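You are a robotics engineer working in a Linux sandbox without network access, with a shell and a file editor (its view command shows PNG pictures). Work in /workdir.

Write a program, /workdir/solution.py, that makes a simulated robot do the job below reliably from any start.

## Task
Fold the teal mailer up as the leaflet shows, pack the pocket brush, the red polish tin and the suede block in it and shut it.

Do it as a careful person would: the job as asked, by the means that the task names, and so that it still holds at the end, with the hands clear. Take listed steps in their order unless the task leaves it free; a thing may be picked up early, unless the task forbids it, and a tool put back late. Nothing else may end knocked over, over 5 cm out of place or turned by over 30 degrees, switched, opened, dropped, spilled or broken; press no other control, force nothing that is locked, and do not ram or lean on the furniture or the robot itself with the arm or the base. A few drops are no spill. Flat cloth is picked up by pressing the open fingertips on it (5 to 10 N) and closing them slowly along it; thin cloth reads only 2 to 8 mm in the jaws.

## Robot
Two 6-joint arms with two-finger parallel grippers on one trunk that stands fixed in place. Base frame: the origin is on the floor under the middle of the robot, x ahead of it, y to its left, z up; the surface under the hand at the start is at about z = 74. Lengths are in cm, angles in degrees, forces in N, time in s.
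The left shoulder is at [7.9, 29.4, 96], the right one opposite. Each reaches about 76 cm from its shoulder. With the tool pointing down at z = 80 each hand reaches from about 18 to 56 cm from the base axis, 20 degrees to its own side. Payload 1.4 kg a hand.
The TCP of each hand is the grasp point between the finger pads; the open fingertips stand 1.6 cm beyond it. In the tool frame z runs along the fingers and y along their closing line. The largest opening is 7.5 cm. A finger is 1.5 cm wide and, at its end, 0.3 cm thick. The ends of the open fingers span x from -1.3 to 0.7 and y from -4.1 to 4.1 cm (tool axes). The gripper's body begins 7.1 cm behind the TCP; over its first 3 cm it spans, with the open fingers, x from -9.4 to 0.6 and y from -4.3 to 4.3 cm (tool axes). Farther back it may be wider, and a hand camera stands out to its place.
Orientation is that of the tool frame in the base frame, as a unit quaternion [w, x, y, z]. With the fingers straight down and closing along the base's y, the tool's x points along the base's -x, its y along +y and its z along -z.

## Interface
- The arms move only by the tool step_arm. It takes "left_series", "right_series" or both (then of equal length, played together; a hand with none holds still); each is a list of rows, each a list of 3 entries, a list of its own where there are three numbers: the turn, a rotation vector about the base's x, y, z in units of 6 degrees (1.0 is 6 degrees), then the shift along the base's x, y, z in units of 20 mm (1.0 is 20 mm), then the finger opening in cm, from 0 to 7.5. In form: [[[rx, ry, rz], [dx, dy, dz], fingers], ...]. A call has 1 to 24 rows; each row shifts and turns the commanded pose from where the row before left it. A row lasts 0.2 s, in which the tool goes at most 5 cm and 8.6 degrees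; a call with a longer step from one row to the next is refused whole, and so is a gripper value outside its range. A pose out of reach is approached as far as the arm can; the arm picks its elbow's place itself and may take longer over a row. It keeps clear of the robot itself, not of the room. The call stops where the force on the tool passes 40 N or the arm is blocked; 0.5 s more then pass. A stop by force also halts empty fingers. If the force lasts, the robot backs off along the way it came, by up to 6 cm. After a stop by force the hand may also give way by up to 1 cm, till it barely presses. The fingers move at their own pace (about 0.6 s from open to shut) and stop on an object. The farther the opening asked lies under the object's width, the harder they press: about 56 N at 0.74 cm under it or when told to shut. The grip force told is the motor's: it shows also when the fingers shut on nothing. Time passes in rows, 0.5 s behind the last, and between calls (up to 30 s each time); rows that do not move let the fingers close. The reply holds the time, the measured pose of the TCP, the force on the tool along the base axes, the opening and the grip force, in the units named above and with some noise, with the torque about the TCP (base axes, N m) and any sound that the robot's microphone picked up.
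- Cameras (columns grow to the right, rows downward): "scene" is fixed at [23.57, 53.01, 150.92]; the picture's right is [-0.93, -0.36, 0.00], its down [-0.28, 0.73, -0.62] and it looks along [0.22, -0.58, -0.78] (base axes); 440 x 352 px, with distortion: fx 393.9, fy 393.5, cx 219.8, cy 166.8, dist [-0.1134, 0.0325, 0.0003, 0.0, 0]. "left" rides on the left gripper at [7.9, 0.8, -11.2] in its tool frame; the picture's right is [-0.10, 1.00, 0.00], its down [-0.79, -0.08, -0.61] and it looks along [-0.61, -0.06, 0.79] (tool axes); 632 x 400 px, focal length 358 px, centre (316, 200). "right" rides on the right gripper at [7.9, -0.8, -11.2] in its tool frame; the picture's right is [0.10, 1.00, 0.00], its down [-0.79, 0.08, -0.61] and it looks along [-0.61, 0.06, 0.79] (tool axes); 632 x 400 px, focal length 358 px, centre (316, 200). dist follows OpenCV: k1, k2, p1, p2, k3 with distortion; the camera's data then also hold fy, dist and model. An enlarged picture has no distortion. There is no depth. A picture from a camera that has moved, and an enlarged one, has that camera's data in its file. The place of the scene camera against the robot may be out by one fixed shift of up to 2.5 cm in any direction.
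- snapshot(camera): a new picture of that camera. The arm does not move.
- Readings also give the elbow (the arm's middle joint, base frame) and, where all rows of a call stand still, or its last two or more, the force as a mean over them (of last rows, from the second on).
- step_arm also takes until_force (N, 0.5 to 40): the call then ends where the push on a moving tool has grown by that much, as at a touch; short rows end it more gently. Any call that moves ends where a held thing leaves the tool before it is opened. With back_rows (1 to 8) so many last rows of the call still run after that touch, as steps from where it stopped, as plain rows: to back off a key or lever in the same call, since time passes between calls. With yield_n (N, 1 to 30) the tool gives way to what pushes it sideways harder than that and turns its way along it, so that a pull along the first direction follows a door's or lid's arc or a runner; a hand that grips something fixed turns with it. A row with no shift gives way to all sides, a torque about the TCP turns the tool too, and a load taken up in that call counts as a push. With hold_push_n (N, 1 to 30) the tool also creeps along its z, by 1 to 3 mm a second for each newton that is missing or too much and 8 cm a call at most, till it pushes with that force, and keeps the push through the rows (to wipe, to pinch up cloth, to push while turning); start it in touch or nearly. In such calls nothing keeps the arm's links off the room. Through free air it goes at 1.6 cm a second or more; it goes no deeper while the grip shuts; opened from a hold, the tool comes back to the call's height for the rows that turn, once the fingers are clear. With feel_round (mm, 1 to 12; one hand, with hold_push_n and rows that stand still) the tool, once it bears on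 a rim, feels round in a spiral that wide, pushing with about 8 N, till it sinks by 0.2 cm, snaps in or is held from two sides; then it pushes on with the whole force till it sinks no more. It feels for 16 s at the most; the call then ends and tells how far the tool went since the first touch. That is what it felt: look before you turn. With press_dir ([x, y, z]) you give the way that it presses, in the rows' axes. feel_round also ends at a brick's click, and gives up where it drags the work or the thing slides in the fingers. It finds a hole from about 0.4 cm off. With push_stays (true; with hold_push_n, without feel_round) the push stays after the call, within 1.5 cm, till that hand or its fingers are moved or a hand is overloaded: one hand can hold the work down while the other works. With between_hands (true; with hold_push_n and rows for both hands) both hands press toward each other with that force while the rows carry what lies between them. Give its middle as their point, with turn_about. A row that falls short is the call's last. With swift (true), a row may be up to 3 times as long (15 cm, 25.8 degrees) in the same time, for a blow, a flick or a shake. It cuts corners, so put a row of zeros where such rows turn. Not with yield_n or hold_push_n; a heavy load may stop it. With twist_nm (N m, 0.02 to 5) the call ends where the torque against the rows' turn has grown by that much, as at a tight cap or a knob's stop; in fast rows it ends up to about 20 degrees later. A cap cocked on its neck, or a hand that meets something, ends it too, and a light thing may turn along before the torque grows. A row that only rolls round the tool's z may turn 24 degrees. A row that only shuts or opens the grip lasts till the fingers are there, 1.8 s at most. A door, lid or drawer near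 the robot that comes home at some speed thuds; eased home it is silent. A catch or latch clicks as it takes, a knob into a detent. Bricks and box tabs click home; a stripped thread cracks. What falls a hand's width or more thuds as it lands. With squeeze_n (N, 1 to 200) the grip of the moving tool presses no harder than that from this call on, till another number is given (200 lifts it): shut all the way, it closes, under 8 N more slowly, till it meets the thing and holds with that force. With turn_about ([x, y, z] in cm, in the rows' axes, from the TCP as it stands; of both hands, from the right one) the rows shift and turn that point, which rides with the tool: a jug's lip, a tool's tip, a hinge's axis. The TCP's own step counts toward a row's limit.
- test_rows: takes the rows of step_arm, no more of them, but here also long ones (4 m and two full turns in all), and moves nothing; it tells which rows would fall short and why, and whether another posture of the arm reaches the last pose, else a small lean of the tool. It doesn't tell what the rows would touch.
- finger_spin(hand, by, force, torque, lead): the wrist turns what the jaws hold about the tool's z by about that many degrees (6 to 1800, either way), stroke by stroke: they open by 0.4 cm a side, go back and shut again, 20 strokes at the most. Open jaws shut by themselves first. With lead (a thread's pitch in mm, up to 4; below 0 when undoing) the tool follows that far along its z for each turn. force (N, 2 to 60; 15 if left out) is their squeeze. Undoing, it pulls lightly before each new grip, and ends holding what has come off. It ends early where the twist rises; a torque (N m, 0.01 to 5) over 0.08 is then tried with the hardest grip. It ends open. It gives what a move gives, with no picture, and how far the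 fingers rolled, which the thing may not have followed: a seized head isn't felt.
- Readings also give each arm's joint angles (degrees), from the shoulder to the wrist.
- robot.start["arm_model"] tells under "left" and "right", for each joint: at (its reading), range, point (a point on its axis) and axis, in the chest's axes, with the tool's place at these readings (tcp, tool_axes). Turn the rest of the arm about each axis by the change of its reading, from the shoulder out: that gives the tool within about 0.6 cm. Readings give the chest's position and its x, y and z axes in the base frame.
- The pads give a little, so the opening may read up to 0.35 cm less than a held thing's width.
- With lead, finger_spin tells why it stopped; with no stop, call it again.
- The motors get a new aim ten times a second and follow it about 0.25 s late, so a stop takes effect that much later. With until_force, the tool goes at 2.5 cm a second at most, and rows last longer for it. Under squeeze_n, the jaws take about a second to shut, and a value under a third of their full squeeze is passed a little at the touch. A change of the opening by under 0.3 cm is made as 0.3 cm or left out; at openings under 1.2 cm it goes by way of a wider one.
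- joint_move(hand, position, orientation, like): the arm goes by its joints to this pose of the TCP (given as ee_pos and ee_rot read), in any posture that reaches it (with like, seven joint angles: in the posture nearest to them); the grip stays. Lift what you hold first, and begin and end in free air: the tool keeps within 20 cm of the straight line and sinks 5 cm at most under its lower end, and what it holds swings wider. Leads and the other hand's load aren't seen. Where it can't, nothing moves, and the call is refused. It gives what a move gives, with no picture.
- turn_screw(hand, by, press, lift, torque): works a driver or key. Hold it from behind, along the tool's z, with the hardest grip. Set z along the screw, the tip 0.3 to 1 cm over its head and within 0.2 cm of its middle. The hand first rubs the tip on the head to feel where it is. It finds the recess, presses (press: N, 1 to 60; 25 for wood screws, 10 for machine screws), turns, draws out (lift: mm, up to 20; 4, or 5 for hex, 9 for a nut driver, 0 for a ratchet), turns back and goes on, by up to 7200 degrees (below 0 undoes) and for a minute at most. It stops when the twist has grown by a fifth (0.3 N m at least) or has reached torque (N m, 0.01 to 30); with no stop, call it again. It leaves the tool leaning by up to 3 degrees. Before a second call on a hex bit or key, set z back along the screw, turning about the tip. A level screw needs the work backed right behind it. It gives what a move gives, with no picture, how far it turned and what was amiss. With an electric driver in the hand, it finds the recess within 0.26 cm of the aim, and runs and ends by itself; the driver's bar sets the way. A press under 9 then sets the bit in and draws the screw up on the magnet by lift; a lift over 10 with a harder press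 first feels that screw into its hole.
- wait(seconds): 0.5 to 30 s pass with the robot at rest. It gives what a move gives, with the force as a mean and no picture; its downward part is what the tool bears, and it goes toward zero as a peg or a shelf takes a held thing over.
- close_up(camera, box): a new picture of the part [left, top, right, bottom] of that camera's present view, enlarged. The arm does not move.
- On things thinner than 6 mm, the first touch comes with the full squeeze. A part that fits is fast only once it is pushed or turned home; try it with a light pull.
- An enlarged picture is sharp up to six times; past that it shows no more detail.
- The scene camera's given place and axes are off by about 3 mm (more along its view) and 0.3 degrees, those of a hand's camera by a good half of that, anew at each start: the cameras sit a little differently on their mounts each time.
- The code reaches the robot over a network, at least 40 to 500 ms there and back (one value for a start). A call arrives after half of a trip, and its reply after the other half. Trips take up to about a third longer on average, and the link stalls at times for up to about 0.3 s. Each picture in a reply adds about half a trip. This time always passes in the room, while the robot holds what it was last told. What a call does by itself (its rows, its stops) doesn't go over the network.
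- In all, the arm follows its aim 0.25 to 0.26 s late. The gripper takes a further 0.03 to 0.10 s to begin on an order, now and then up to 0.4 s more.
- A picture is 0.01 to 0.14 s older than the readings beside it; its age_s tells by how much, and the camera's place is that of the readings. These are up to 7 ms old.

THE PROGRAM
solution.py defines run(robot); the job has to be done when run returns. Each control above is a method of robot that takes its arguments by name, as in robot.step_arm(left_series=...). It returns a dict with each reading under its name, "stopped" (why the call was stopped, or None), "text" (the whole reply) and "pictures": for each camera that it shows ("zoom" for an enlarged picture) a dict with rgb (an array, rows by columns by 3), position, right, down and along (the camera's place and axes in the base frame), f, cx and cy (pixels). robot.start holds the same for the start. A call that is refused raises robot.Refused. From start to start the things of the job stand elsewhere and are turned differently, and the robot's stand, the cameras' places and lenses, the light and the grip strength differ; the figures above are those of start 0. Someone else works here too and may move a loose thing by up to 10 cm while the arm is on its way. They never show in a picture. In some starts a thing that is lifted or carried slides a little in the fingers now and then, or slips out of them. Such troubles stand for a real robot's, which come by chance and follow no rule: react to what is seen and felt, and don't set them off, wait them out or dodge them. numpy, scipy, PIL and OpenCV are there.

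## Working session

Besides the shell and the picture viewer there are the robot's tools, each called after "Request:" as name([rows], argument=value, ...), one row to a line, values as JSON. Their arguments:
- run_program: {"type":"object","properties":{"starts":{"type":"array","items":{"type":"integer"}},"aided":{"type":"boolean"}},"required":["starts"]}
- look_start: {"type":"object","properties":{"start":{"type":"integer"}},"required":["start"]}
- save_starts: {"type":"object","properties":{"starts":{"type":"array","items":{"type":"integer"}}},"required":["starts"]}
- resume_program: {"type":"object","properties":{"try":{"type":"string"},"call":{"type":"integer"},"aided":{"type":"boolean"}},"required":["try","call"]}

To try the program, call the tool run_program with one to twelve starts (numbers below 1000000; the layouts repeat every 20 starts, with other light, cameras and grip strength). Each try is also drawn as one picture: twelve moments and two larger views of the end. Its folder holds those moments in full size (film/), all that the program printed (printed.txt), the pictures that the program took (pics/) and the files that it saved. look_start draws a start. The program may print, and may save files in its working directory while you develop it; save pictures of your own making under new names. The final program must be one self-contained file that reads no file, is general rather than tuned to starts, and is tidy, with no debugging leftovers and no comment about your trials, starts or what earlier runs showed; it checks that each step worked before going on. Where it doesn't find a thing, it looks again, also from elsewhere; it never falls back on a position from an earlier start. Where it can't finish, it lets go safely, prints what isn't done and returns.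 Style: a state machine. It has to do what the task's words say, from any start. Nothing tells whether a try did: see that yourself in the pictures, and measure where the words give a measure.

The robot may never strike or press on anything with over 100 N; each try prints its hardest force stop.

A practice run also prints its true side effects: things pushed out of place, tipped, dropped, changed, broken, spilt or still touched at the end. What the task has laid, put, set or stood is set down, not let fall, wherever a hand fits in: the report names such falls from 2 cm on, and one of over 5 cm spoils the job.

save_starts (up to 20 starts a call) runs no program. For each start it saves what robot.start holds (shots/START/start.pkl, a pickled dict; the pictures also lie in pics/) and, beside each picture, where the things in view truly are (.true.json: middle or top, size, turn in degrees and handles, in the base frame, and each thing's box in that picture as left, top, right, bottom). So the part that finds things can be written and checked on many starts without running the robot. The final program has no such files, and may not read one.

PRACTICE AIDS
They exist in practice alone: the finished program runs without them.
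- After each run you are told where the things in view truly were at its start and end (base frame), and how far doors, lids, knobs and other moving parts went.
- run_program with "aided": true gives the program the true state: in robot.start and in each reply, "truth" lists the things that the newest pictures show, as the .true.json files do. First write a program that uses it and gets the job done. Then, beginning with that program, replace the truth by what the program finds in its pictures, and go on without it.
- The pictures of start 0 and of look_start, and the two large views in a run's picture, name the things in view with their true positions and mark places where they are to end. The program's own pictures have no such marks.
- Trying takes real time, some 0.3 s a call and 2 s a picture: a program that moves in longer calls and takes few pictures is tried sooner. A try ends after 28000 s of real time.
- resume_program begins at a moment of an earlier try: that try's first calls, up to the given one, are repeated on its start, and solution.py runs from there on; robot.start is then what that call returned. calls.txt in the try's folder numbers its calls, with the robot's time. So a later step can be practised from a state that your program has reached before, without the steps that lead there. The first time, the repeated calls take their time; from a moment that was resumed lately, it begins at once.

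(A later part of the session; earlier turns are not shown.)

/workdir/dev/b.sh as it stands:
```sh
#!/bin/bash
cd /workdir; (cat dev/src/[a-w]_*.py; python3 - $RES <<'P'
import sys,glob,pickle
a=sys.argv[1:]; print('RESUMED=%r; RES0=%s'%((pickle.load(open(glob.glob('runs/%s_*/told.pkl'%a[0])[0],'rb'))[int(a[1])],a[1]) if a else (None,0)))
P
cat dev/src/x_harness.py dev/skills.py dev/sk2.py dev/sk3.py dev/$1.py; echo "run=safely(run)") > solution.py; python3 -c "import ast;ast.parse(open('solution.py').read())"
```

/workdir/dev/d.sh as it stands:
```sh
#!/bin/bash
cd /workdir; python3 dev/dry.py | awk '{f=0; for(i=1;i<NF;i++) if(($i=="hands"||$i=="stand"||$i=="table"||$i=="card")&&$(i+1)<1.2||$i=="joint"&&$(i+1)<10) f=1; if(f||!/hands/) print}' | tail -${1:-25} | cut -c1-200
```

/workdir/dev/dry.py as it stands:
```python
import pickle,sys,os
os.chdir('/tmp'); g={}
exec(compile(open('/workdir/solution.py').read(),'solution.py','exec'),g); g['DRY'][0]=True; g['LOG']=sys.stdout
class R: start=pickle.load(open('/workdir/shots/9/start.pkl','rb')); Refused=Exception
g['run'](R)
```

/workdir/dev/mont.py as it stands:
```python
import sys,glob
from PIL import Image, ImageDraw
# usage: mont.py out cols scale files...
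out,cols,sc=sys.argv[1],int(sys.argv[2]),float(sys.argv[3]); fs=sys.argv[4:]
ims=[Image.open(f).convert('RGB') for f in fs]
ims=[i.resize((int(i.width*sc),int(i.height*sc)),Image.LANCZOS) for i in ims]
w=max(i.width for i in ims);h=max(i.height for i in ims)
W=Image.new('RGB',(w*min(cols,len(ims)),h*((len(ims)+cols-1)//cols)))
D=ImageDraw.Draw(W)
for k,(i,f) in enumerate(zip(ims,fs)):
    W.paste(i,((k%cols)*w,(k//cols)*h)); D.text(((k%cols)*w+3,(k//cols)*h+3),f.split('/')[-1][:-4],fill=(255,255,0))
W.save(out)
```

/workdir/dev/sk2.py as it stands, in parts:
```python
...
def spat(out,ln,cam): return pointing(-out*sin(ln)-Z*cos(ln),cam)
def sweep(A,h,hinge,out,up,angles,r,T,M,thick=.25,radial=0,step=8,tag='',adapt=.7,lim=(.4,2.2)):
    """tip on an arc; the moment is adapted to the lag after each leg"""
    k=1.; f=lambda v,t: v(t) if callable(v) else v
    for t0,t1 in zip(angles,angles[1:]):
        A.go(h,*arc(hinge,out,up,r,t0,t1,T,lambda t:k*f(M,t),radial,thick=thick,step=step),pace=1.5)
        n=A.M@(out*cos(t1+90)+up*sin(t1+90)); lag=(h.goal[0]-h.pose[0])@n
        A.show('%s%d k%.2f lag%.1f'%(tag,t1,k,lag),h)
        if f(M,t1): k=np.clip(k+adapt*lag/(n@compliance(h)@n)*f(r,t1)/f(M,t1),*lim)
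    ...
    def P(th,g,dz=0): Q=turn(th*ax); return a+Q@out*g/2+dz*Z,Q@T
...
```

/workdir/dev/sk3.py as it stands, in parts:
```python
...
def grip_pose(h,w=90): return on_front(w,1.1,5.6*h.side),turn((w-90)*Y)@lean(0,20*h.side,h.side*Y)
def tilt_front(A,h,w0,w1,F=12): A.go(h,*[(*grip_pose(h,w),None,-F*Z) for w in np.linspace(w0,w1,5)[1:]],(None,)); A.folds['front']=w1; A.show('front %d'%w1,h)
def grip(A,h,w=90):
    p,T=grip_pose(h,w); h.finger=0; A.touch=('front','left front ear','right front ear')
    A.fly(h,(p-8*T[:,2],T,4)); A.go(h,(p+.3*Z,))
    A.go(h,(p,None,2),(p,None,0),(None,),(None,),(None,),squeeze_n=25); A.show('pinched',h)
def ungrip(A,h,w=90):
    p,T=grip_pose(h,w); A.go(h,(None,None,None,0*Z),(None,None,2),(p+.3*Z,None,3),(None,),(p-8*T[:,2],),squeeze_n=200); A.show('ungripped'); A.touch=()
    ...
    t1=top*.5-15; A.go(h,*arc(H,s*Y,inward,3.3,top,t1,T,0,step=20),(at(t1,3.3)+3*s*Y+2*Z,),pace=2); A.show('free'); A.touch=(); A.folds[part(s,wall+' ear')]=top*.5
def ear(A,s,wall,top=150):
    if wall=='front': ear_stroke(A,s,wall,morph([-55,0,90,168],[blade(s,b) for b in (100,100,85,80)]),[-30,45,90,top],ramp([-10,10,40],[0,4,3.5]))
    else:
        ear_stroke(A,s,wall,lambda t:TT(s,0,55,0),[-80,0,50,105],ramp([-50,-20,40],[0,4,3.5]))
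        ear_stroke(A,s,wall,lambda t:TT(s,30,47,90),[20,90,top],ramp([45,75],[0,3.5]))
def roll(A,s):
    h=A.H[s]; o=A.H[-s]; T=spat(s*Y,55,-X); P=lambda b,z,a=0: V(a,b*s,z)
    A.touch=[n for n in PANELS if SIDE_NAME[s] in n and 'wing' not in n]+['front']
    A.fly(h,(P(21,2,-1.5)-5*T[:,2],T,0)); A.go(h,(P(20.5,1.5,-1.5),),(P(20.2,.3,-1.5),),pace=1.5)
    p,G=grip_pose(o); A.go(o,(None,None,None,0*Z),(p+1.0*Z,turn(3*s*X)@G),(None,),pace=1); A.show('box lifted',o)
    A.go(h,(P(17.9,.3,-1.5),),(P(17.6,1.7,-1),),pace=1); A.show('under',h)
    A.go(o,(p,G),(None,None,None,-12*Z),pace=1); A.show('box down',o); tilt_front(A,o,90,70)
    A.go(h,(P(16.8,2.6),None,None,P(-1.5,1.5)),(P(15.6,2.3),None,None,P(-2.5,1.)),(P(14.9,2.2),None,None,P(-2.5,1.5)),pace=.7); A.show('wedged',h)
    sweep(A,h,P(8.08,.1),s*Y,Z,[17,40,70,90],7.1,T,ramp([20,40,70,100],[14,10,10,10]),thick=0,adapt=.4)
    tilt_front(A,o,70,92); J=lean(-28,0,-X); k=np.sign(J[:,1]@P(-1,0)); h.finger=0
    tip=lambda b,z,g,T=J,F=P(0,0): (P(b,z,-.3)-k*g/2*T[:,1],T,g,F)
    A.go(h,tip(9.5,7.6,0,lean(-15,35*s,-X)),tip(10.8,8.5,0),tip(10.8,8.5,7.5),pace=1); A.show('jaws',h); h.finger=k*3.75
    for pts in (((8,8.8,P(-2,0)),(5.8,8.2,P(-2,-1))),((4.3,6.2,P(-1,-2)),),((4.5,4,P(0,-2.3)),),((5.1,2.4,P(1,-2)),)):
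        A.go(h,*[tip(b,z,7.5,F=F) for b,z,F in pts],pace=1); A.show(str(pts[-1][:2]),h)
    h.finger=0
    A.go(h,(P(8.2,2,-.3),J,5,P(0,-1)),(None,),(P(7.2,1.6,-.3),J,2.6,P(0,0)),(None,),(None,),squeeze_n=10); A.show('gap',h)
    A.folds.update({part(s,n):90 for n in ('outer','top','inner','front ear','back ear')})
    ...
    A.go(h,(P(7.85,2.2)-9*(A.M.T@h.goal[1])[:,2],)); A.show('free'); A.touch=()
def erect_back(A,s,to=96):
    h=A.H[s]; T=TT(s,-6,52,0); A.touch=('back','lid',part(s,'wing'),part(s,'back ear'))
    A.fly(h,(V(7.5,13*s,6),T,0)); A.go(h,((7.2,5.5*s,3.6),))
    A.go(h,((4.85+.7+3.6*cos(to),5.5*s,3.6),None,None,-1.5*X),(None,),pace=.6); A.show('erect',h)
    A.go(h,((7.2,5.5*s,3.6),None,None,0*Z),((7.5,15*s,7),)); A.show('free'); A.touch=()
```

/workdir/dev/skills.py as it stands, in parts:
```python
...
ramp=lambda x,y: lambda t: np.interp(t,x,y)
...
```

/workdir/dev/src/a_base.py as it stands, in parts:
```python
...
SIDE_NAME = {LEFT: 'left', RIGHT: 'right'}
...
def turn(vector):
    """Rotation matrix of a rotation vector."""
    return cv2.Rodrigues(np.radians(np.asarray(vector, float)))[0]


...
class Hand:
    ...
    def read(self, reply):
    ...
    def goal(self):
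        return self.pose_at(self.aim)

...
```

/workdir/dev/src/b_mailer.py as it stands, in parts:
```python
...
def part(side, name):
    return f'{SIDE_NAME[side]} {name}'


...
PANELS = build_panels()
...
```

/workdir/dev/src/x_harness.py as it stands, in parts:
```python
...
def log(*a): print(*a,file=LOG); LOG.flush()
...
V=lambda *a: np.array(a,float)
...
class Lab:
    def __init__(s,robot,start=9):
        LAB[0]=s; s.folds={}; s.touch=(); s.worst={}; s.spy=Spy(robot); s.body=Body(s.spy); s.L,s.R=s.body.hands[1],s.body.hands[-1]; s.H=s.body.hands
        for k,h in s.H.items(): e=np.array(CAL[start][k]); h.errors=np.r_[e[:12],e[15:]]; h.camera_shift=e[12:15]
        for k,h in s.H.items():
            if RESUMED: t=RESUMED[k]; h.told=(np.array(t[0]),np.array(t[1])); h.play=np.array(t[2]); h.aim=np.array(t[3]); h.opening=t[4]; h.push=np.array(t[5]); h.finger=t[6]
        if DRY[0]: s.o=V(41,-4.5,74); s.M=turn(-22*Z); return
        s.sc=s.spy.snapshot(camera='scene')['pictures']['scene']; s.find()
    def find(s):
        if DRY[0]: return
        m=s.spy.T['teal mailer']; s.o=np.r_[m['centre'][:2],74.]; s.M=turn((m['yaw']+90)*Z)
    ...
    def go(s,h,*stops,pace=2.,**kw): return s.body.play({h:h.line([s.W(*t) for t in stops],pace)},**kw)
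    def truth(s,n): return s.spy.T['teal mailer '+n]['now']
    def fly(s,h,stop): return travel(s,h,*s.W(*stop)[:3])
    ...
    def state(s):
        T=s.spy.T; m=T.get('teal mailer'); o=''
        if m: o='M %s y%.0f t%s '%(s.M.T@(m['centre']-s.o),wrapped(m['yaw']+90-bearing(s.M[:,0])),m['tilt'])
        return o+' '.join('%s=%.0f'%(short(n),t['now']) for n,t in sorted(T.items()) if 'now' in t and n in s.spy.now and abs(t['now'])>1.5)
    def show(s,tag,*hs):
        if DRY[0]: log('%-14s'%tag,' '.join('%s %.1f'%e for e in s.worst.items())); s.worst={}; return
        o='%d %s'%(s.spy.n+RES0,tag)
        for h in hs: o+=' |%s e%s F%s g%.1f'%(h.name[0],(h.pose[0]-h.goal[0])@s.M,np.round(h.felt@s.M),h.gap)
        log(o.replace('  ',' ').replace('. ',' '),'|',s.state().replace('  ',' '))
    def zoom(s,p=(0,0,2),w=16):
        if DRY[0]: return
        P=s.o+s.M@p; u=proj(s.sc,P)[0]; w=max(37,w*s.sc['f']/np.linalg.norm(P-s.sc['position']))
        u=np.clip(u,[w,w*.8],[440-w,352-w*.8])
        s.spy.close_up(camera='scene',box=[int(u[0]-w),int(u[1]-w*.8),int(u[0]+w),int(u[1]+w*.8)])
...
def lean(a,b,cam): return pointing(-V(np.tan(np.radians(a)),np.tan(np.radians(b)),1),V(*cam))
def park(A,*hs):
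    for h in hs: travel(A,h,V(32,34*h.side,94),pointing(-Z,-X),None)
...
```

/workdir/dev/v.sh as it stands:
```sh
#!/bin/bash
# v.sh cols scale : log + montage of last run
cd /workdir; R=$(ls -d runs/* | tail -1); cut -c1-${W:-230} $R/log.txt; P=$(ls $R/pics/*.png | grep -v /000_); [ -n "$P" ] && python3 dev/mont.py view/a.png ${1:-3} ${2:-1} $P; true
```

Request:
resume_program(try="056_start9", call=86, aided=true)

```text
start 9: the program ran to its end; ended at 256 s after 28 calls; force stops 0; side effects: care box front is still touched; picture: runs/058_start9/film.png
truly, at the start (base frame, cm): teal mailer middle [41.1, -4.5, 74.1], turned -112.0 degrees; pocket brush middle [53.4, 19.4, 75.0], turned -10.0 degrees; teal mailer inside top [41.5, -4.6, 74.2], turned -112.0 degrees; red polish tin middle [65.1, -39.6, 74.9], turned 12.0 degrees; suede block middle [43.8, -28.6, 74.9], turned 52.0 degrees; teal mailer front wall middle [34.3, -1.7, 74.1], turned to 0.0 degrees (shut 90.0, open 0.0); teal mailer right inner wall middle [34.9, -19.5, 74.1], turned to -0.0 degrees (shut 90.0, open 0.0); teal mailer left front ear middle [38.2, 7.5, 74.1], turned to -0.0 degrees (shut 90.0, open 0.0); teal mailer right wall top middle [36.0, -17.0, 74.1], turned to -0.0 degrees (shut 90.0, open 0.0); teal mailer right outer wall middle [37.0, -14.4, 74.1], turned to -0.0 degrees (shut 90.0, open 0.0); teal mailer right front ear middle [30.6, -10.9, 74.1], turned to -0.0 degrees (shut 90.0, open 0.0); teal mailer right back ear middle [44.1, -16.4, 74.1], turned to 0.0 degrees (shut 90.0, open 0.0); teal mailer left outer wall middle [45.2, 5.4, 74.1], turned to -0.0 degrees (shut 90.0, open 0.0); teal mailer left wall top middle [46.3, 8.0, 74.1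], turned to -0.0 degrees (shut 90.0, open 0.0); teal mailer right lid wing middle [51.4, -18.6, 74.1], turned to 0.0 degrees (shut 90.0, open 0.0); teal mailer left inner wall middle [47.3, 10.6, 74.1], turned to -0.0 degrees (shut 90.0, open 0.0)
truly, at the end (base frame, cm): teal mailer middle [43.6, -0.6, 74.1], turned -91.0 degrees; pocket brush middle [53.4, 20.0, 75.0], turned -16.0 degrees; teal mailer inside top [44.0, -0.6, 74.2], turned -91.0 degrees; red polish tin middle [65.1, -39.6, 74.9], turned 12.0 degrees; suede block middle [43.8, -28.6, 74.9], turned 52.0 degrees; teal mailer right front ear middle [38.6, -10.4, 76.5], turned to 0.1 degrees (shut 90.0, open 0.0); teal mailer front wall middle [38.8, -0.5, 76.7], turned to 91.3 degrees (shut 90.0, open 0.0); teal mailer right outer wall middle [43.4, -11.3, 74.1], turned to 0.9 degrees (shut 90.0, open 0.0); teal mailer right wall top middle [43.4, -14.1, 74.2], turned to -0.0 degrees (shut 90.0, open 0.0); teal mailer right back ear middle [49.5, -10.4, 76.4], turned to -25.8 degrees (shut 90.0, open 0.0); teal mailer back wall middle [48.8, -0.7, 76.7], turned to 83.3 degrees (shut 90.0, open 0.0); teal mailer right inner wall middle [43.3, -16.9, 74.2], turned to -0.0 degrees (shut 90.0, open 0.0); teal mailer right lid wing middle [48.9, -9.8, 84.1], turned to 0.1 degrees (shut 90.0, open 0.0); teal mailer lid middle [49.1, -0.7, 84.0], turned to 6.2 degrees (shut 90.0, open 0.0); teal mailer left front ear middle [41.1, 7.4, 76.5], turned to 88.0 degrees (shut 90.0, open 0.0); teal mailer left inner wall middle [43.8, 8.4, 79.7], turned to 55.0 degrees (shut 90.0, open 0.0)
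truly, parts that move: teal mailer front wall turns from 90 (shut) to 0 (open) degrees: 0 at the start, 0 to 91.5 on the way, 91.3 at the end; teal mailer right inner wall turns from 90 (shut) to 0 (open) degrees: -0 at the start, -0 to -0 on the way, -0 at the end; teal mailer left front ear turns from 90 (shut) to 0 (open) degrees: -0 at the start, -0 to 90.1 on the way, 88 at the end; teal mailer right wall top turns from 90 (shut) to 0 (open) degrees: -0 at the start, -0 to -0 on the way, -0 at the end; teal mailer right outer wall turns from 90 (shut) to 0 (open) degrees: -0 at the start, -0 to 2.3 on the way, 0.9 at the end; teal mailer right front ear turns from 90 (shut) to 0 (open) degrees: -0 at the start, -0 to 0.1 on the way, 0.1 at the end; teal mailer right back ear turns from 90 (shut) to 0 (open) degrees: 0 at the start, -25.8 to 0 on the way, -25.8 at the end; teal mailer left outer wall turns from 90 (shut) to 0 (open) degrees: -0 at the start, -0 to 90.5 on the way, 51.1 at the end
```

```bash
cd /workdir; W=170 dev/v.sh 3 1
```

```text
NOTE 4 {'the right forearm leant on something, up to 7 N': ''}
90 erect |l e[ 0.3 -0.1 -0.2] F[-3 0 -0.] g0.0 | M [0. 0. 0.1] y0 t0 BW=90 FW=89 LBE=77 LFE=64 L=6
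NOTE 5 {'the right forearm leant on something, up to 7 N': ''}
91 free | M [0. 0. 0.1] y0 t0 BW=90 FW=89 LBE=77 L=6 RBE=-26
94 box lifted |r e[ 0.1 -0 -0.2] F[-0 0 1.] g0.1 | M [ 0. -0.1 0.7] y0 t3 BW=90 FW=87 RBE=-26 ROW=2
95 under |l e[-0.2 0 -0.2] F[-0 -1 0.] g0.0 | M [ 0.1 -0.4 0.6] y0 t3 BW=90 FW=87 LFE=64 LIW=2 LOW=4 LWT=2 RBE=-26 ROW=2
NOTE 10 {'the right forearm leant on something, up to 6 N': ''}
96 box down |r e[ 0.1 -0 -0 ] F[ -0 -0 -12.] g0.1 | M [ 0.3 -0.4 0.1] y0 t0 BW=84 FW=90 LBE=77 LFE=64 LIW=6 LOW=7 LWT=6 RBE=-26
97 front 70 |r e[-0.1 0.1 -0 ] F[ 0 -0 -11.] g0.1 | M [ 0.3 -0.4 0.1] y0 t0 FW=70 LBE=77 LFE=64 LIW=6 LOW=7 LWT=6 RBE=-26
98 wedged |l e[-0.3 -0.7 0.7] F[ 0 -2 0.] g0.0 | M [ 0.3 -0.4 0.1] y0 t0 FW=70 LBE=77 LFE=64 LIW=10 LOW=23 LWT=11
99 40 k1.00 lag-0.7 |l e[-0 -0.5 0.4] F[-0 -1 -0.] g0.0 | M [ 0.3 -0.4 0.1] y0 t0 FW=69 LBE=79 LFE=66 LIW=4 LOW=42 LWT=6
100 70 k0.65 lag-0.2 |l e[-0.1 -0.2 -0.1] F[-0 -1 -1.] g0.0 | M [ 0.3 -0.4 0.1] y0 t0 FW=69 LBE=85 LFE=80 LIW=4 LOW=69 LWT=5
101 90 k0.52 lag-0.2 |l e[-0.1 -0.2 -0 ] F[-1 -0 -1.] g0.0 | M [ 0.3 -0.4 0.1] y0 t0 FW=69 LBE=89 LFE=89 LIW=4 LOW=89 LWT=5 L=6
102 front 92 |r e[ 0.2 -0.2 -0 ] F[ -1  0 -11.] g0.1 | M [ 0.3 -0.4 0.1] y0 t0 FW=91 LBE=89 LFE=89 LIW=4 LOW=89 LWT=4 L=6
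103 jaws |l e[-0.1 -0.1 -0.1] F[ 0 -0 -0.] g7.5 | M [ 0.3 -0.4 0.1] y0 t0 FW=91 LBE=86 LFE=89 LIW=4 LOW=76 LWT=5 RBE=-26
104 (5.8, 8.2) |l e[-0.2 -0.4 -0.3] F[-1 -1 1.] g7.5 | M [ 0.3 -0.4 0.1] y0 t0 FW=91 LBE=90 LFE=90 LIW=13 LOW=90 LWT=38 RBE=-26
105 (4.3, 6.2) |l e[-0.2 0.1 -0.4] F[ 0 -1 -1.] g7.5 | M [ 0.3 -0.4 0.1] y0 t0 FW=91 LBE=90 LFE=90 LIW=13 LOW=90 LWT=77 RBE=-26
106 (4.5, 4) |l e[-0.1 0.2 -0.5] F[ 0 -0 -3.] g7.5 | M [ 0.3 -0.4 0.1] y0 t0 BW=82 FW=91 LBE=90 LFE=90 LIW=44 LOW=90 LWT=85
107 (5.1, 2.4) |l e[-0.4 0.5 -0.7] F[ 1 0 -4.] g7.5 | M [ 0.3 -0.4 0.1] y0 t0 FW=91 LBE=90 LFE=90 LIW=67 LOW=90 LWT=88 RBE=-26
108 gap |l e[-0.1 -0.6 -0.2] F[-0 1 1.] g5.2 | M [ 0.3 -0.4 0.1] y0 t0 BW=83 FW=92 LBE=89 LFE=89 LIW=62 LOW=88 LWT=78
109 squeezed |l e[ 0 -0.8 0.1] F[-0 1 1.] g2.3 | M [ 0.3 -0.4 0.1] y0 t0 BW=83 FW=91 LBE=89 LFE=89 LIW=71 LOW=89 LWT=83
110 dragged |l e[-0.2 -0.3 0.5] F[ 3 -0 -16.] g1.3 | M [ 0.3 -0.4 0.1] y0 t0 BW=83 FW=91 LBE=90 LFE=90 LIW=82 LOW=90 LWT=85
112 open |l e[-0.1 -0  0 ] F[ 2 -0 -4.] g2.5 | M [ 0.3 -0.4 0.1] y0 t0 BW=83 FW=91 LBE=89 LFE=89 LIW=93 LOW=89 LWT=75
113 free | M [ 0.3 -0.4 0.1] y0 t0 BW=83 FW=91 LFE=88 LIW=55 LOW=51 LWT=48 RBE=-26
114 end | M [ 0.3 -0.4 0.1] y0 t0 BW=83 FW=91 LFE=88 LIW=55 L=6 RBE=-26
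```

```bash
cd /workdir; cat > dev/x14.py <<'E'
def run(robot):
    A=Lab(robot); s=1; h=A.L; P=lambda b,z,a=-.3: V(a,b*s,z)
    for S in (12,18,26,36,56):
        A.go(h,(None,None,0),(None,),(None,),(None,),squeeze_n=S); A.show('S%d'%S,h)
    A.go(h,(None,None,0,0*Z),(None,None,2.5),(None,),(None,),squeeze_n=200); A.show('open',h)
    A.go(h,(P(7.85,2.2)-9*(A.M.T@h.goal[1])[:,2],)); A.show('free')
E
RES="058 110" dev/b.sh x14
```

```text
(no output)
```

Request:
resume_program(try="058_start9", call=110, aided=true)

```text
start 9: the program ran to its end; ended at 261 s after 8 calls; force stops 0; side effects: care box front is still touched; care box flap is still touched; picture: runs/059_start9/film.png
truly, at the start (base frame, cm): teal mailer middle [41.1, -4.5, 74.1], turned -112.0 degrees; pocket brush middle [53.4, 19.4, 75.0], turned -10.0 degrees; teal mailer inside top [41.5, -4.6, 74.2], turned -112.0 degrees; red polish tin middle [65.1, -39.6, 74.9], turned 12.0 degrees; suede block middle [43.8, -28.6, 74.9], turned 52.0 degrees; teal mailer front wall middle [34.3, -1.7, 74.1], turned to 0.0 degrees (shut 90.0, open 0.0); teal mailer right inner wall middle [34.9, -19.5, 74.1], turned to -0.0 degrees (shut 90.0, open 0.0); teal mailer left front ear middle [38.2, 7.5, 74.1], turned to -0.0 degrees (shut 90.0, open 0.0); teal mailer right wall top middle [36.0, -17.0, 74.1], turned to -0.0 degrees (shut 90.0, open 0.0); teal mailer right outer wall middle [37.0, -14.4, 74.1], turned to -0.0 degrees (shut 90.0, open 0.0); teal mailer right front ear middle [30.6, -10.9, 74.1], turned to -0.0 degrees (shut 90.0, open 0.0); teal mailer right back ear middle [44.1, -16.4, 74.1], turned to 0.0 degrees (shut 90.0, open 0.0); teal mailer left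 outer wall middle [45.2, 5.4, 74.1], turned to -0.0 degrees (shut 90.0, open 0.0); teal mailer left wall top middle [46.3, 8.0, 74.1], turned to -0.0 degrees (shut 90.0, open 0.0); teal mailer right lid wing middle [51.4, -18.6, 74.1], turned to 0.0 degrees (shut 90.0, open 0.0); teal mailer left inner wall middle [47.3, 10.6, 74.1], turned to -0.0 degrees (shut 90.0, open 0.0)
truly, at the end (base frame, cm): teal mailer middle [43.6, -0.6, 74.1], turned -91.0 degrees; teal mailer inside top [44.0, -0.6, 74.2], turned -91.0 degrees; red polish tin middle [65.1, -39.6, 74.9], turned 12.0 degrees; suede block middle [43.8, -28.6, 74.9], turned 52.0 degrees; teal mailer right front ear middle [38.7, -10.4, 76.5], turned to 0.1 degrees (shut 90.0, open 0.0); teal mailer front wall middle [38.8, -0.5, 76.7], turned to 91.3 degrees (shut 90.0, open 0.0); teal mailer right outer wall middle [43.4, -11.3, 74.1], turned to 0.9 degrees (shut 90.0, open 0.0); teal mailer left wall top middle [43.8, 7.3, 79.3], turned to 88.4 degrees (shut 90.0, open 0.0); teal mailer left front ear middle [41.1, 7.3, 76.5], turned to 89.4 degrees (shut 90.0, open 0.0); teal mailer right wall top middle [43.4, -14.1, 74.2], turned to -0.0 degrees (shut 90.0, open 0.0); teal mailer left inner wall middle [43.8, 7.0, 76.8], turned to 90.8 degrees (shut 90.0, open 0.0); teal mailer left outer wall middle [43.8, 7.5, 76.7], turned to 89.5 degrees (shut 90.0, open 0.0); teal mailer left lid wing middle [48.7, 8.5, 84.2], turned to 0.1 degrees (shut 90.0, open 0.0); teal mailer right back ear middle [49.3, -10.4, 76.5], turned to -25.8 degrees (shut 90.0, open 0.0); teal mailer back wall middle [48.6, -0.7, 76.7], turned to 87.2 degrees (shut 90.0, open 0.0); teal mailer right inner wall middle [43.3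, -16.9, 74.2], turned to -0.0 degrees (shut 90.0, open 0.0)
truly, parts that move: teal mailer front wall turns from 90 (shut) to 0 (open) degrees: 0 at the start, 0 to 91.5 on the way, 91.3 at the end; teal mailer right inner wall turns from 90 (shut) to 0 (open) degrees: -0 at the start, -0 to -0 on the way, -0 at the end; teal mailer left front ear turns from 90 (shut) to 0 (open) degrees: -0 at the start, -0 to 90.1 on the way, 89.4 at the end; teal mailer right wall top turns from 90 (shut) to 0 (open) degrees: -0 at the start, -0 to -0 on the way, -0 at the end; teal mailer right outer wall turns from 90 (shut) to 0 (open) degrees: -0 at the start, -0 to 2.3 on the way, 0.9 at the end; teal mailer right front ear turns from 90 (shut) to 0 (open) degrees: -0 at the start, -0 to 0.1 on the way, 0.1 at the end; teal mailer right back ear turns from 90 (shut) to 0 (open) degrees: 0 at the start, -25.8 to 0 on the way, -25.8 at the end; teal mailer left outer wall turns from 90 (shut) to 0 (open) degrees: -0 at the start, -0 to 90.5 on the way, 89.5 at the end
```

```bash
cd /workdir; W=170 dev/v.sh 3 1
```

```text
112 S12 |l e[-0.2 -0.3 0.5] F[ 3 -0 -16.] g1.3 | M [0. 0. 0.1] y0 t0 BW=83 FW=91 LBE=90 LFE=90 LIW=82 LOW=90 LWT=85
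NOTE 3 {'heard': 'click'}
113 S18 |l e[-0.5 -0 -0.8] F[ 1  0 -12.] g0.6 | M [0. 0. 0.1] y0 t0 BW=83 FW=91 LBE=89 LFE=89 LIW=91 LOW=90 LWT=89
114 S26 |l e[-0.4 0 -0.8] F[ 1  0 -12.] g0.6 | M [0. 0. 0.1] y0 t0 BW=86 FW=91 LBE=89 LFE=90 LIW=91 LOW=90 LWT=89
115 S36 |l e[-0.4 0 -0.8] F[ 1  0 -12.] g0.6 | M [0. 0. 0.1] y0 t0 BW=87 FW=91 LBE=89 LFE=90 LIW=91 LOW=90 LWT=89
116 S56 |l e[-0.5 0 -0.8] F[ 1  0 -12.] g0.6 | M [0. 0. 0.1] y0 t0 BW=87 FW=91 LBE=89 LFE=89 LIW=91 LOW=90 LWT=89
117 open |l e[-0.3 0 -0.7] F[ 0 -0 -2.] g2.4 | M [0. 0. 0.1] y0 t0 BW=87 FW=91 LBE=89 LFE=89 LIW=91 LOW=90 LWT=88
118 free | M [0. 0. 0.1] y0 t0 BW=87 FW=91 LFE=89 LIW=91 LOW=90 LWT=88 RBE=-26
```

```bash
cd /workdir
python3 - <<'E'
s=open('/workdir/dev/sk3.py').read()
a=s.index('def roll('); b=s.index('def erect_back(')
s=s[:a]+'''def wall_pose(h): return V(-.6,7.84*h.side,2.6),lean(-28,0,-X)
def grip_wall(A,h):
    p,T=wall_pose(h); h.finger=0; A.touch=[n for n in PANELS if SIDE_NAME[h.side] in n and 'wing' not in n]
    A.fly(h,(p-6*T[:,2],T,3.5)); A.go(h,(p,),(p,None,0),(None,),(None,),(None,),squeeze_n=20); A.show('wall pinched',h); A.touch=()
def ungrip_wall(A,h):
    p,T=wall_pose(h); A.go(h,(None,None,None,0*Z),(None,None,2.5),(None,),(None,),(p-7*T[:,2],),squeeze_n=200); A.show('ungripped')
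def press(A,h,F=12): A.go(h,(None,None,None,-F*Z),(None,)); A.show('pressed',h)
def roll(A,s,first=True):
    h=A.H[s]; o=A.H[-s]; T=spat(s*Y,55,-X); P=lambda b,z,a=0: V(a,b*s,z)
    A.touch=[n for n in PANELS if 'wing' not in n and n!='lid']
    A.fly(h,(P(21,2,-1.5)-5*T[:,2],T,0)); A.go(h,(P(20.5,1.5,-1.5),),(P(20.2,.3,-1.5),),pace=1.5)
    p,G=grip_pose(o) if first else wall_pose(o); A.go(o,(None,None,None,0*Z),(p+(1.0 if first else .6)*Z,turn((3 if first else 4)*s*X)@G),(None,),pace=.3); A.show('box lifted',o)
    A.go(h,(P(17.9,.3,-1.5),),(P(17.6,1.7,-1),),pace=1); A.show('under',h)
    A.go(o,(p,G),(None,None,None,-12*Z),pace=.3); A.show('box down',o)
    if first: tilt_front(A,o,90,78)
    A.go(h,(P(16.8,2.6),None,None,P(-1.5,1.5)),(P(15.6,2.3),None,None,P(-2.5,1.)),(P(14.9,2.2),None,None,P(-2.5,1.5)),pace=.7); A.show('wedged',h)
    sweep(A,h,P(8.08,.1),s*Y,Z,[17,40,70,90],7.1,T,ramp([20,40,70,100],[14,10,10,10]),thick=0,adapt=.4)
    if first: tilt_front(A,o,78,91)
    J=lean(-28,0,-X); k=np.sign(J[:,1]@P(-1,0)); h.finger=0
    tip=lambda b,z,g,T=J,F=P(0,0): (P(b,z,-.3)-k*g/2*T[:,1],T,g,F)
    A.go(h,tip(9.5,7.6,0,lean(-15,35*s,-X)),tip(10.8,8.5,0),tip(10.8,8.5,7.5),pace=1); A.show('jaws',h); h.finger=k*3.75
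    for pts in (((8,8.8,P(-2,0)),(5.8,8.2,P(-2,-1))),((4.3,6.2,P(-1,-2)),),((4.5,4,P(0,-2.3)),),((5.1,2.4,P(1,-2)),)):
        A.go(h,*[tip(b,z,7.5,F=F) for b,z,F in pts],pace=1); A.show(str(pts[-1][:2]),h)
    h.finger=0
    A.go(h,(P(8.2,2,-.3),J,5,P(0,-1)),(None,),(P(7.2,1.6,-.3),J,2.6,P(0,0)),(None,),(None,),squeeze_n=10); A.show('gap',h)
    A.folds.update({part(s,n):90 for n in ('outer','top','inner','front ear','back ear')})
def lock(A,s):
    h=A.H[s]; P=lambda b,z,a=-.3: V(a,b*s,z)
    A.go(h,(P(7.6,2.2),None,1.2),(None,),(P(7.85,2.2),None,0),(None,),(None,),(None,),squeeze_n=8); A.show('squeezed',h)
    A.go(h,(P(7.85,1.8),None,0,-6*Z),(P(7.85,1.5),None,0,-8*Z),pace=.3,squeeze_n=8); A.show('dragged',h)
    for S in (14,22,35,56):
        A.go(h,(None,None,0),(None,),(None,),squeeze_n=S); A.show('S%d'%S,h)
    A.go(h,(None,None,0,0*Z),(None,None,2.5),(None,),(None,),squeeze_n=200); A.show('open',h)
    A.go(h,(P(7.85,2.2)-9*(A.M.T@h.goal[1])[:,2],)); A.show('free'); A.touch=()
'''+s[b:]
s=s.replace("def ear(A,s,wall,top=150)","def ear(A,s,wall,top=155)")
open('/workdir/dev/sk3.py','w').write(s)
E
cat > dev/x14.py <<'E'
def run(robot):
    A=Lab(robot); s=-1; A.folds.update({'front':90,'back':87,'right back ear':-26}); A.folds.update({part(1,n):90 for n in ('outer','top','inner','front ear','back ear')})
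    if DRY[0]: A.o=V(43,0,74); A.M=np.eye(3); park(A,A.L); grip(A,A.R)
    park(A,A.L); ungrip(A,A.R); park(A,A.R); A.show('released'); A.find(); grip_wall(A,A.L); press(A,A.L); A.find()
    ear(A,s,'back'); ear(A,s,'front'); roll(A,s,False); lock(A,s); park(A,A.R); ungrip_wall(A,A.L); park(A,A.L); A.show('end'); A.zoom((0,0,6),16)
E
dev/b.sh x14; dev/d.sh 50; RES="059 118" dev/b.sh x14
```

```text
pressed        hands 31.6 stand 8.6 table 8.2 card -0.5 joint 67.1 lead -5.7
105 k1.00 lag0.0 hands 14.5 stand 16.1 table 3.1 card 0.5 joint 32.8 lead -0.4
155 k1.00 lag0.0 hands 7.7 stand 10.9 table 1.7 card 1.0 joint 38.0 lead -0.8
free           hands 8.4 stand 10.9 table 1.7 card 1.1 joint 36.6 lead -0.0
free           hands 7.8 stand 19.1 table 2.6 card 1.1 joint 42.0 lead -0.0
90 k1.00 lag0.0 hands 12.4 stand 14.6 table 8.6 card 0.2 joint 32.9 lead -0.5
jaws           hands 7.0 stand 9.1 table 9.7 card 0.6 joint 39.3 lead -0.3
ungripped      hands 7.2 stand 5.8 table 8.2 card -0.5 joint 20.9 lead -4.3
```

Request:
resume_program(try="059_start9", call=118, aided=true)

```text
start 9: the program ran to its end; ended at 372 s after 51 calls; force stops 0; side effects: none; picture: runs/060_start9/film.png
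truly, at the start (base frame, cm): teal mailer middle [41.1, -4.5, 74.1], turned -112.0 degrees; pocket brush middle [53.4, 19.4, 75.0], turned -10.0 degrees; teal mailer inside top [41.5, -4.6, 74.2], turned -112.0 degrees; red polish tin middle [65.1, -39.6, 74.9], turned 12.0 degrees; suede block middle [43.8, -28.6, 74.9], turned 52.0 degrees; teal mailer front wall middle [34.3, -1.7, 74.1], turned to 0.0 degrees (shut 90.0, open 0.0); teal mailer right inner wall middle [34.9, -19.5, 74.1], turned to -0.0 degrees (shut 90.0, open 0.0); teal mailer left front ear middle [38.2, 7.5, 74.1], turned to -0.0 degrees (shut 90.0, open 0.0); teal mailer right wall top middle [36.0, -17.0, 74.1], turned to -0.0 degrees (shut 90.0, open 0.0); teal mailer right outer wall middle [37.0, -14.4, 74.1], turned to -0.0 degrees (shut 90.0, open 0.0); teal mailer right front ear middle [30.6, -10.9, 74.1], turned to -0.0 degrees (shut 90.0, open 0.0); teal mailer right back ear middle [44.1, -16.4, 74.1], turned to 0.0 degrees (shut 90.0, open 0.0); teal mailer left outer wall middle [45.2, 5.4, 74.1], turned to -0.0 degrees (shut 90.0, open 0.0); teal mailer left wall top middle [46.3, 8.0, 74.1], turned to -0.0 degrees (shut 90.0, open 0.0); teal mailer right lid wing middle [51.4, -18.6, 74.1], turned to 0.0 degrees (shut 90.0, open 0.0); teal mailer left inner wall middle [47.3, 10.6, 74.1], turned to -0.0 degrees (shut 90.0, open 0.0)
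truly, at the end (base frame, cm): teal mailer middle [43.7, -1.3, 74.1], turned -91.0 degrees; pocket brush middle [53.4, 20.0, 75.0], turned -16.0 degrees; teal mailer inside top [44.1, -1.3, 74.2], turned -91.0 degrees; red polish tin middle [65.1, -39.6, 74.9], turned 12.0 degrees; suede block middle [43.7, -28.5, 74.9], turned 51.0 degrees; teal mailer right lid wing middle [48.4, -10.6, 84.2], turned to 0.1 degrees (shut 90.0, open 0.0); teal mailer right wall top middle [43.6, -9.2, 79.3], turned to 84.7 degrees (shut 90.0, open 0.0); teal mailer right outer wall middle [43.6, -9.4, 76.7], turned to 89.5 degrees (shut 90.0, open 0.0); teal mailer left lid wing middle [48.7, 7.7, 84.2], turned to 0.1 degrees (shut 90.0, open 0.0); teal mailer left wall top middle [43.8, 6.5, 79.3], turned to 90.0 degrees (shut 90.0, open 0.0); teal mailer right back ear middle [46.4, -9.2, 76.6], turned to 89.4 degrees (shut 90.0, open 0.0); teal mailer left front ear middle [41.0, 6.6, 76.5], turned to 89.4 degrees (shut 90.0, open 0.0); teal mailer left outer wall middle [43.8, 6.8, 76.7], turned to 89.5 degrees (shut 90.0, open 0.0); teal mailer left inner wall middle [43.8, 6.2, 76.8], turned to 89.2 degrees (shut 90.0, open 0.0); teal mailer tuck flap middle [48.3, -1.4, 91.0], turned to -0.1 degrees (shut 90.0, open 0.0); teal mailer lid middle [48.5, -1.4, 84.0], turned to 3.9 degrees (shut 90.0, open 0.0)
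truly, parts that move: teal mailer front wall turns from 90 (shut) to 0 (open) degrees: 0 at the start, 0 to 91.3 on the way, 89.8 at the end; teal mailer right inner wall turns from 90 (shut) to 0 (open) degrees: -0 at the start, -0 to 97 on the way, 94.5 at the end; teal mailer left front ear turns from 90 (shut) to 0 (open) degrees: -0 at the start, -0 to 89.9 on the way, 89.4 at the end; teal mailer right wall top turns from 90 (shut) to 0 (open) degrees: -0 at the start, -0 to 103.7 on the way, 84.7 at the end; teal mailer right outer wall turns from 90 (shut) to 0 (open) degrees: -0 at the start, -0 to 90.5 on the way, 89.5 at the end; teal mailer right front ear turns from 90 (shut) to 0 (open) degrees: -0 at the start, -0 to 162.8 on the way, 89.4 at the end; teal mailer right back ear turns from 90 (shut) to 0 (open) degrees: 0 at the start, -25.8 to 156.2 on the way, 89.4 at the end; teal mailer left outer wall turns from 90 (shut) to 0 (open) degrees: -0 at the start, -0 to 90.4 on the way, 89.5 at the end
```

```bash
cd /workdir; sed -i "s/for n,t in sorted(T.items()) if 'now' in t and n in s.spy.now and abs(t\['now'\])>1.5)/for n,t in sorted(T.items()) if 'now' in t and n in s.spy.now and abs(t['now']-s.seen.get(n,0))>1.5 and not s.seen.__setitem__(n,t['now']))/; s/LAB\[0\]=s; s.folds={}/LAB[0]=s; s.seen={}; s.folds={}/" dev/src/x_harness.py; W=400 dev/v.sh 3 1 | sed -E 's/ L(FE|BE|IW|OW|WT)=[0-9]+//g; s/\| M [^t]*t0//' | cut -c1-150
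```

```text
121 ungripped  BW=88 FW=91 L=5 RBE=-26
122 released  RBE=-26
124 wall pinched |l e[-0.1 -0.2 -0.2] F[ 1 -0 -1.] g0.6  BW=88 FW=91 L=5
125 pressed |l e[-0.2 -0 -0.4] F[ 1 -0 -13.] g0.6  BW=88 FW=91 L=5
127 behind |r e[-0  0.2 0.2] F[ 1 1 -1.] g0.0  FW=90 RBE=-26
128 0 k1.00 lag-0.4 |r e[-0.4 0.2 -0.4] F[ 0 -1 1.] g0.0  FW=90 RBE=16
129 50 k0.81 lag-0.4 |r e[-0.2 0.3 -0 ] F[ 1 1 -0.] g0.0  RBE=58
130 105 k0.57 lag-0.0 |r e[-0.2 0 -0.2] F[ 1 1 -1.] g0.0  RBE=103
131 free  FW=90 RBE=51
133 behind |r e[-0.5 -0.1 -0.1] F[ 3 3 -4.] g0.0  RBE=51
134 90 k1.00 lag-0.4 |r e[-0.2 0.4 -0.1] F[-0 -0 1.] g0.0  FW=90 RBE=98
135 155 k0.74 lag-0.2 |r e[0.1 0.1 0 ] F[ 1 1 -1.] g0.0  BW=88 RBE=156
136 free  RBE=80
138 behind |r e[-0.3 0 -0.4] F[ 0 -0 0.] g0.0  FW=90
139 45 k1.00 lag-0.0 |r e[-0.3 0.3 -0 ] F[-1 -2 4.] g0.0  FW=90 RBE=80 RFE=50
140 90 k0.98 lag-0.4 |r e[-0.1 0.4 -0 ] F[-1 -1 3.] g0.0  FW=90 RBE=80 RFE=98
141 155 k0.73 lag-0.3 |r e[-0.3 0.2 -0.2] F[-0 -1 1.] g0.0  FW=90 RBE=80 RFE=163
142 free  FW=90 RBE=80 RFE=84
145 box lifted |l e[-0.3 0.1 -0.3] F[ 0 -0 1.] g0.6 | M [-0.3 -0.3 1.1] y0 t3 BW=88 FW=90
146 under |r e[-0.3 0 -0.2] F[-0 -0 1.] g0.0 | M [-0.2 -0.3 1.1] y0 t3 BW=88 FW=90 RIW=2 ROW=4 RWT=2
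147 box down |l e[-0.3 0.1 -0.4] F[ -0  0 -11.] g0.6  BW=88 FW=90 RIW=5 ROW=9 RWT=5
148 wedged |r e[-0.2 0.7 0.7] F[0 1 1.] g0.0  FW=90 RBE=80 RFE=84 RIW=10 ROW=25 RWT=10
149 40 k1.00 lag-0.4 |r e[-0.2 0.4 0.2] F[-0 1 -0.] g0.0 | M [ 0.1 -0.2 0.2] y0 t1 FW=90 RBE=84 RFE=86 RIW=4 ROW=43 RWT=5
150 70 k0.75 lag-0.2 |r e[-0.1 0.2 0 ] F[-0 1 -0.] g0.0 | M [ 0.1 -0.2 0.2] y0 t1 RBE=88 RFE=88 RIW=4 ROW=72 RWT=5
151 90 k0.60 lag0.3 |r e[-0 -0.3 0 ] F[-0 3 -2.] g0.0 | M [ 0.1 -0.2 0.2] y0 t1 RBE=89 RFE=89 RIW=4 RLW=-2 ROW=87 RWT=5
152 jaws |r e[-0.2 0.1 -0.1] F[ 1 0 -1.] g7.5  FW=90 RIW=4 ROW=78 RWT=5
153 (5.8, 8.2) |r e[ 0.1 0.3 -0.2] F[-0 1 -0.] g7.5  RBE=90 RFE=90 RIW=13 ROW=90 RWT=40
154 (4.3, 6.2) |r e[-0.3 0.2 -0.4] F[ 0 1 -1.] g7.5  RBE=90 RFE=90 RIW=12 ROW=90 RWT=79
155 (4.5, 4) |r e[-0.4 -0.1 -0.5] F[ 0 0 -4.] g7.5  RBE=90 RFE=90 RIW=18 ROW=90 RWT=104
156 (5.1, 2.4) |r e[-0.5 -0.3 -0.5] F[ 2 1 -6.] g7.5  FW=90 RBE=90 RFE=90 RIW=44 ROW=90 RWT=104
157 gap |r e[-0.2 0.9 0.1] F[ 1 -1 -2.] g4.6 | M [ 0.1 -0.3 0.2] y0 t1 FW=90 RBE=89 RFE=89 RIW=41 ROW=88 RWT=90
158 squeezed |r e[-0.1 0.3 -0.1] F[ 1 -0 -1.] g1.7  FW=90 RBE=89 RFE=89 RIW=69 ROW=90 RWT=95
159 dragged |r e[-0.3 0.3 0.1] F[ 3  0 -15.] g1.7  FW=90 RBE=89 RFE=89 RIW=70 ROW=90 RWT=94
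160 S14 |r e[-0.2 0.2 0.1] F[ 3  0 -14.] g1.6  FW=90 RBE=90 RFE=90 RIW=76 ROW=90 RWT=89
161 S22 |r e[-0.2 -0.2 -0.1] F[ 2  1 -13.] g0.6  FW=90 RBE=90 RFE=90 RIW=97 ROW=90 RWT=84
162 S35 |r e[-0.2 -0.2 -0.1] F[ 2  1 -13.] g0.6  FW=90 RBE=90 RFE=90 RIW=97 ROW=90 RWT=84
163 S56 |r e[-0.2 -0.2 -0.1] F[ 2  1 -13.] g0.6  FW=90 RBE=90 RFE=90 RIW=97 ROW=90 RWT=84
164 open |r e[-0.3 -0.2 -0.1] F[ 2 0 -4.] g2.4  FW=90 RBE=89 RFE=89 RIW=95 ROW=90 RWT=84
165 free  FW=90 RFE=89 RIW=95 ROW=90 RWT=84
167 ungripped  BW=88 FW=90 L=4 RWT=85
168 end  RBE=89 RFE=89 RIW=94 ROW=90 RWT=85
```

```bash
cd /workdir; grep -n -i -c note runs/060_start9/log.txt; grep -i -E "click|heard" runs/060_start9/*.txt | head; cat > dev/x14.py <<'E'
def run(robot):
    A=Lab(robot); s=-1; A.folds.update({'front':90,'back':88}); A.folds.update({part(k,n):90 for k in (1,-1) for n in ('outer','top','inner','front ear','back ear')})
    h=A.R; T=lean(-28,0,-X); A.fly(h,(V(0,-7.8,12),T,0)); A.go(h,((0,-7.8,6),))
    for F in (5,10,20,30):
        A.go(h,((0,-7.8,5.6),None,None,-F*Z),(None,),(None,)); A.show('F%d'%F,h); log([round(A.truth('right '+n),1) for n in ('outer wall','wall top','inner wall')],A.spy.r['text'][-200:] if F==30 else '')
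    A.go(h,(None,None,None,0*Z),((0,-7.8,12),)); park(A,h); A.show('end'); A.zoom((0,0,4),11); log(A.spy.T['teal mailer lid']); log(A.spy.T['teal mailer']); log(list(A.spy.T))
E
RES="060 168" dev/b.sh x14
```

```text
0
```

Request:
resume_program(try="060_start9", call=168, aided=true)

```text
start 9: the program ran to its end; ended at 391 s after 10 calls; force stops 0; side effects: none; picture: runs/061_start9/film.png
truly, at the start (base frame, cm): teal mailer middle [41.1, -4.5, 74.1], turned -112.0 degrees; pocket brush middle [53.4, 19.4, 75.0], turned -10.0 degrees; teal mailer inside top [41.5, -4.6, 74.2], turned -112.0 degrees; red polish tin middle [65.1, -39.6, 74.9], turned 12.0 degrees; suede block middle [43.8, -28.6, 74.9], turned 52.0 degrees; teal mailer front wall middle [34.3, -1.7, 74.1], turned to 0.0 degrees (shut 90.0, open 0.0); teal mailer right inner wall middle [34.9, -19.5, 74.1], turned to -0.0 degrees (shut 90.0, open 0.0); teal mailer left front ear middle [38.2, 7.5, 74.1], turned to -0.0 degrees (shut 90.0, open 0.0); teal mailer right wall top middle [36.0, -17.0, 74.1], turned to -0.0 degrees (shut 90.0, open 0.0); teal mailer right outer wall middle [37.0, -14.4, 74.1], turned to -0.0 degrees (shut 90.0, open 0.0); teal mailer right front ear middle [30.6, -10.9, 74.1], turned to -0.0 degrees (shut 90.0, open 0.0); teal mailer right back ear middle [44.1, -16.4, 74.1], turned to 0.0 degrees (shut 90.0, open 0.0); teal mailer left outer wall middle [45.2, 5.4, 74.1], turned to -0.0 degrees (shut 90.0, open 0.0); teal mailer left wall top middle [46.3, 8.0, 74.1], turned to -0.0 degrees (shut 90.0, open 0.0); teal mailer right lid wing middle [51.4, -18.6, 74.1], turned to 0.0 degrees (shut 90.0, open 0.0); teal mailer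 left inner wall middle [47.3, 10.6, 74.1], turned to -0.0 degrees (shut 90.0, open 0.0)
truly, at the end (base frame, cm): teal mailer middle [44.0, -1.5, 74.1], turned -89.0 degrees; pocket brush middle [53.4, 20.0, 75.0], turned -16.0 degrees; teal mailer inside top [44.4, -1.5, 74.2], turned -89.0 degrees; red polish tin middle [65.1, -39.6, 74.9], turned 12.0 degrees; suede block middle [43.7, -28.5, 74.9], turned 51.0 degrees; teal mailer right lid wing middle [48.8, -10.6, 84.2], turned to 0.1 degrees (shut 90.0, open 0.0); teal mailer right wall top middle [44.1, -9.4, 79.3], turned to 97.3 degrees (shut 90.0, open 0.0); teal mailer left lid wing middle [48.5, 7.7, 84.2], turned to 0.1 degrees (shut 90.0, open 0.0); teal mailer right outer wall middle [44.1, -9.6, 76.7], turned to 89.5 degrees (shut 90.0, open 0.0); teal mailer left wall top middle [43.9, 6.4, 79.3], turned to 90.0 degrees (shut 90.0, open 0.0); teal mailer right back ear middle [46.9, -9.3, 76.6], turned to 89.4 degrees (shut 90.0, open 0.0); teal mailer left front ear middle [41.1, 6.3, 76.5], turned to 89.4 degrees (shut 90.0, open 0.0); teal mailer left outer wall middle [43.8, 6.6, 76.7], turned to 89.5 degrees (shut 90.0, open 0.0); teal mailer left inner wall middle [43.9, 6.1, 76.8], turned to 89.2 degrees (shut 90.0, open 0.0); teal mailer tuck flap middle [48.3, -1.4, 91.0], turned to -0.1 degrees (shut 90.0, open 0.0); teal mailer lid middle [48.7, -1.4, 84.0], turned to 4.1 degrees (shut 90.0, open 0.0)
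truly, parts that move: teal mailer front wall turns from 90 (shut) to 0 (open) degrees: 0 at the start, 0 to 91.3 on the way, 89.8 at the end; teal mailer right inner wall turns from 90 (shut) to 0 (open) degrees: -0 at the start, -0 to 97 on the way, 94.5 at the end; teal mailer left front ear turns from 90 (shut) to 0 (open) degrees: -0 at the start, -0 to 89.9 on the way, 89.4 at the end; teal mailer right wall top turns from 90 (shut) to 0 (open) degrees: -0 at the start, -0 to 103.7 on the way, 97.3 at the end; teal mailer right outer wall turns from 90 (shut) to 0 (open) degrees: -0 at the start, -0 to 90.5 on the way, 89.5 at the end; teal mailer right front ear turns from 90 (shut) to 0 (open) degrees: -0 at the start, -0 to 162.8 on the way, 89.4 at the end; teal mailer right back ear turns from 90 (shut) to 0 (open) degrees: 0 at the start, -25.8 to 156.2 on the way, 89.4 at the end; teal mailer left outer wall turns from 90 (shut) to 0 (open) degrees: -0 at the start, -0 to 90.4 on the way, 89.5 at the end
```

```bash
cd /workdir; W=600 dev/v.sh 2 1.5
```

```text
NOTE 4 {'heard': 'click'}
172 F5 |r e[-0.4 0.1 -0 ] F[ 2  0 -10.] g0.0 | M [ 0. -0.1 0.1] y0 t0 BW=88 FW=90 LFE=89 LIW=89 LOW=90 LWT=90 L=3 RBE=89 RFE=89 ROW=90
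[89.6, 84.7, 94.5] 
173 F10 |r e[-0.4 0.1 -0.2] F[ 2  0 -14.] g0.0 | M [ 0. -0.1 0.1] y0 t0 
[89.6, 84.7, 94.5] 
174 F20 |r e[-0.8 0.1 -0.6] F[ 1 -0 -22.] g0.0 | M [ 0. -0.1 0.1] y0 t0 
[89.7, 84.7, 94.5] 
175 F30 |r e[-1.2 -0 -1.3] F[ 0 -1 -30.] g0.0 | M [ 0.1 -0.1 0.1] y0 t0 
[89.6, 84.7, 94.5] 18.28, -21.51, 118.99]
right joints allow a turn about the tool's z of: [90.0, -150.0]
chest position: [-0.03, 0.0, 96.02]
chest axes: [[1.0, 0.0, 0.0004], [0.0, 1.0, -0.0001], [-0.0004, 0.0001, 1.0]]
177 end | M [ 0.3 -0.2 0.1] y2 t0 LBE=89
{'name': 'teal mailer lid', 'centre': [48.7, -1.4, 84.0], 'moves': 'turns', 'axis': [0.02, -1.0, 0.0], 'pivot': [48.9, -1.4, 79.3], 'now': 4.1, 'shut_open': [90.0, 0.0]}
{'name': 'teal mailer', 'centre': [44.0, -1.5, 74.1], 'size': [16.1, 9.7, 0.2], 'yaw': -89.0, 'tilt': 0, 'foot_top_z': [74.0, 74.2]}
['teal mailer', 'pocket brush', 'teal mailer inside', 'red polish tin', 'suede block', 'teal mailer right lid wing', 'teal mailer right wall top', 'teal mailer right front ear', 'teal mailer right outer wall', 'teal mailer left lid wing', 'teal mailer right inner wall', 'teal mailer left wall top', 'teal mailer right back ear', 'teal mailer left front ear', 'teal mailer left outer wall', 'teal mailer left inner wall', 'teal mailer left back ear', 'teal mailer lid', 'teal mailer front wall', 'teal mailer back wall']
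```

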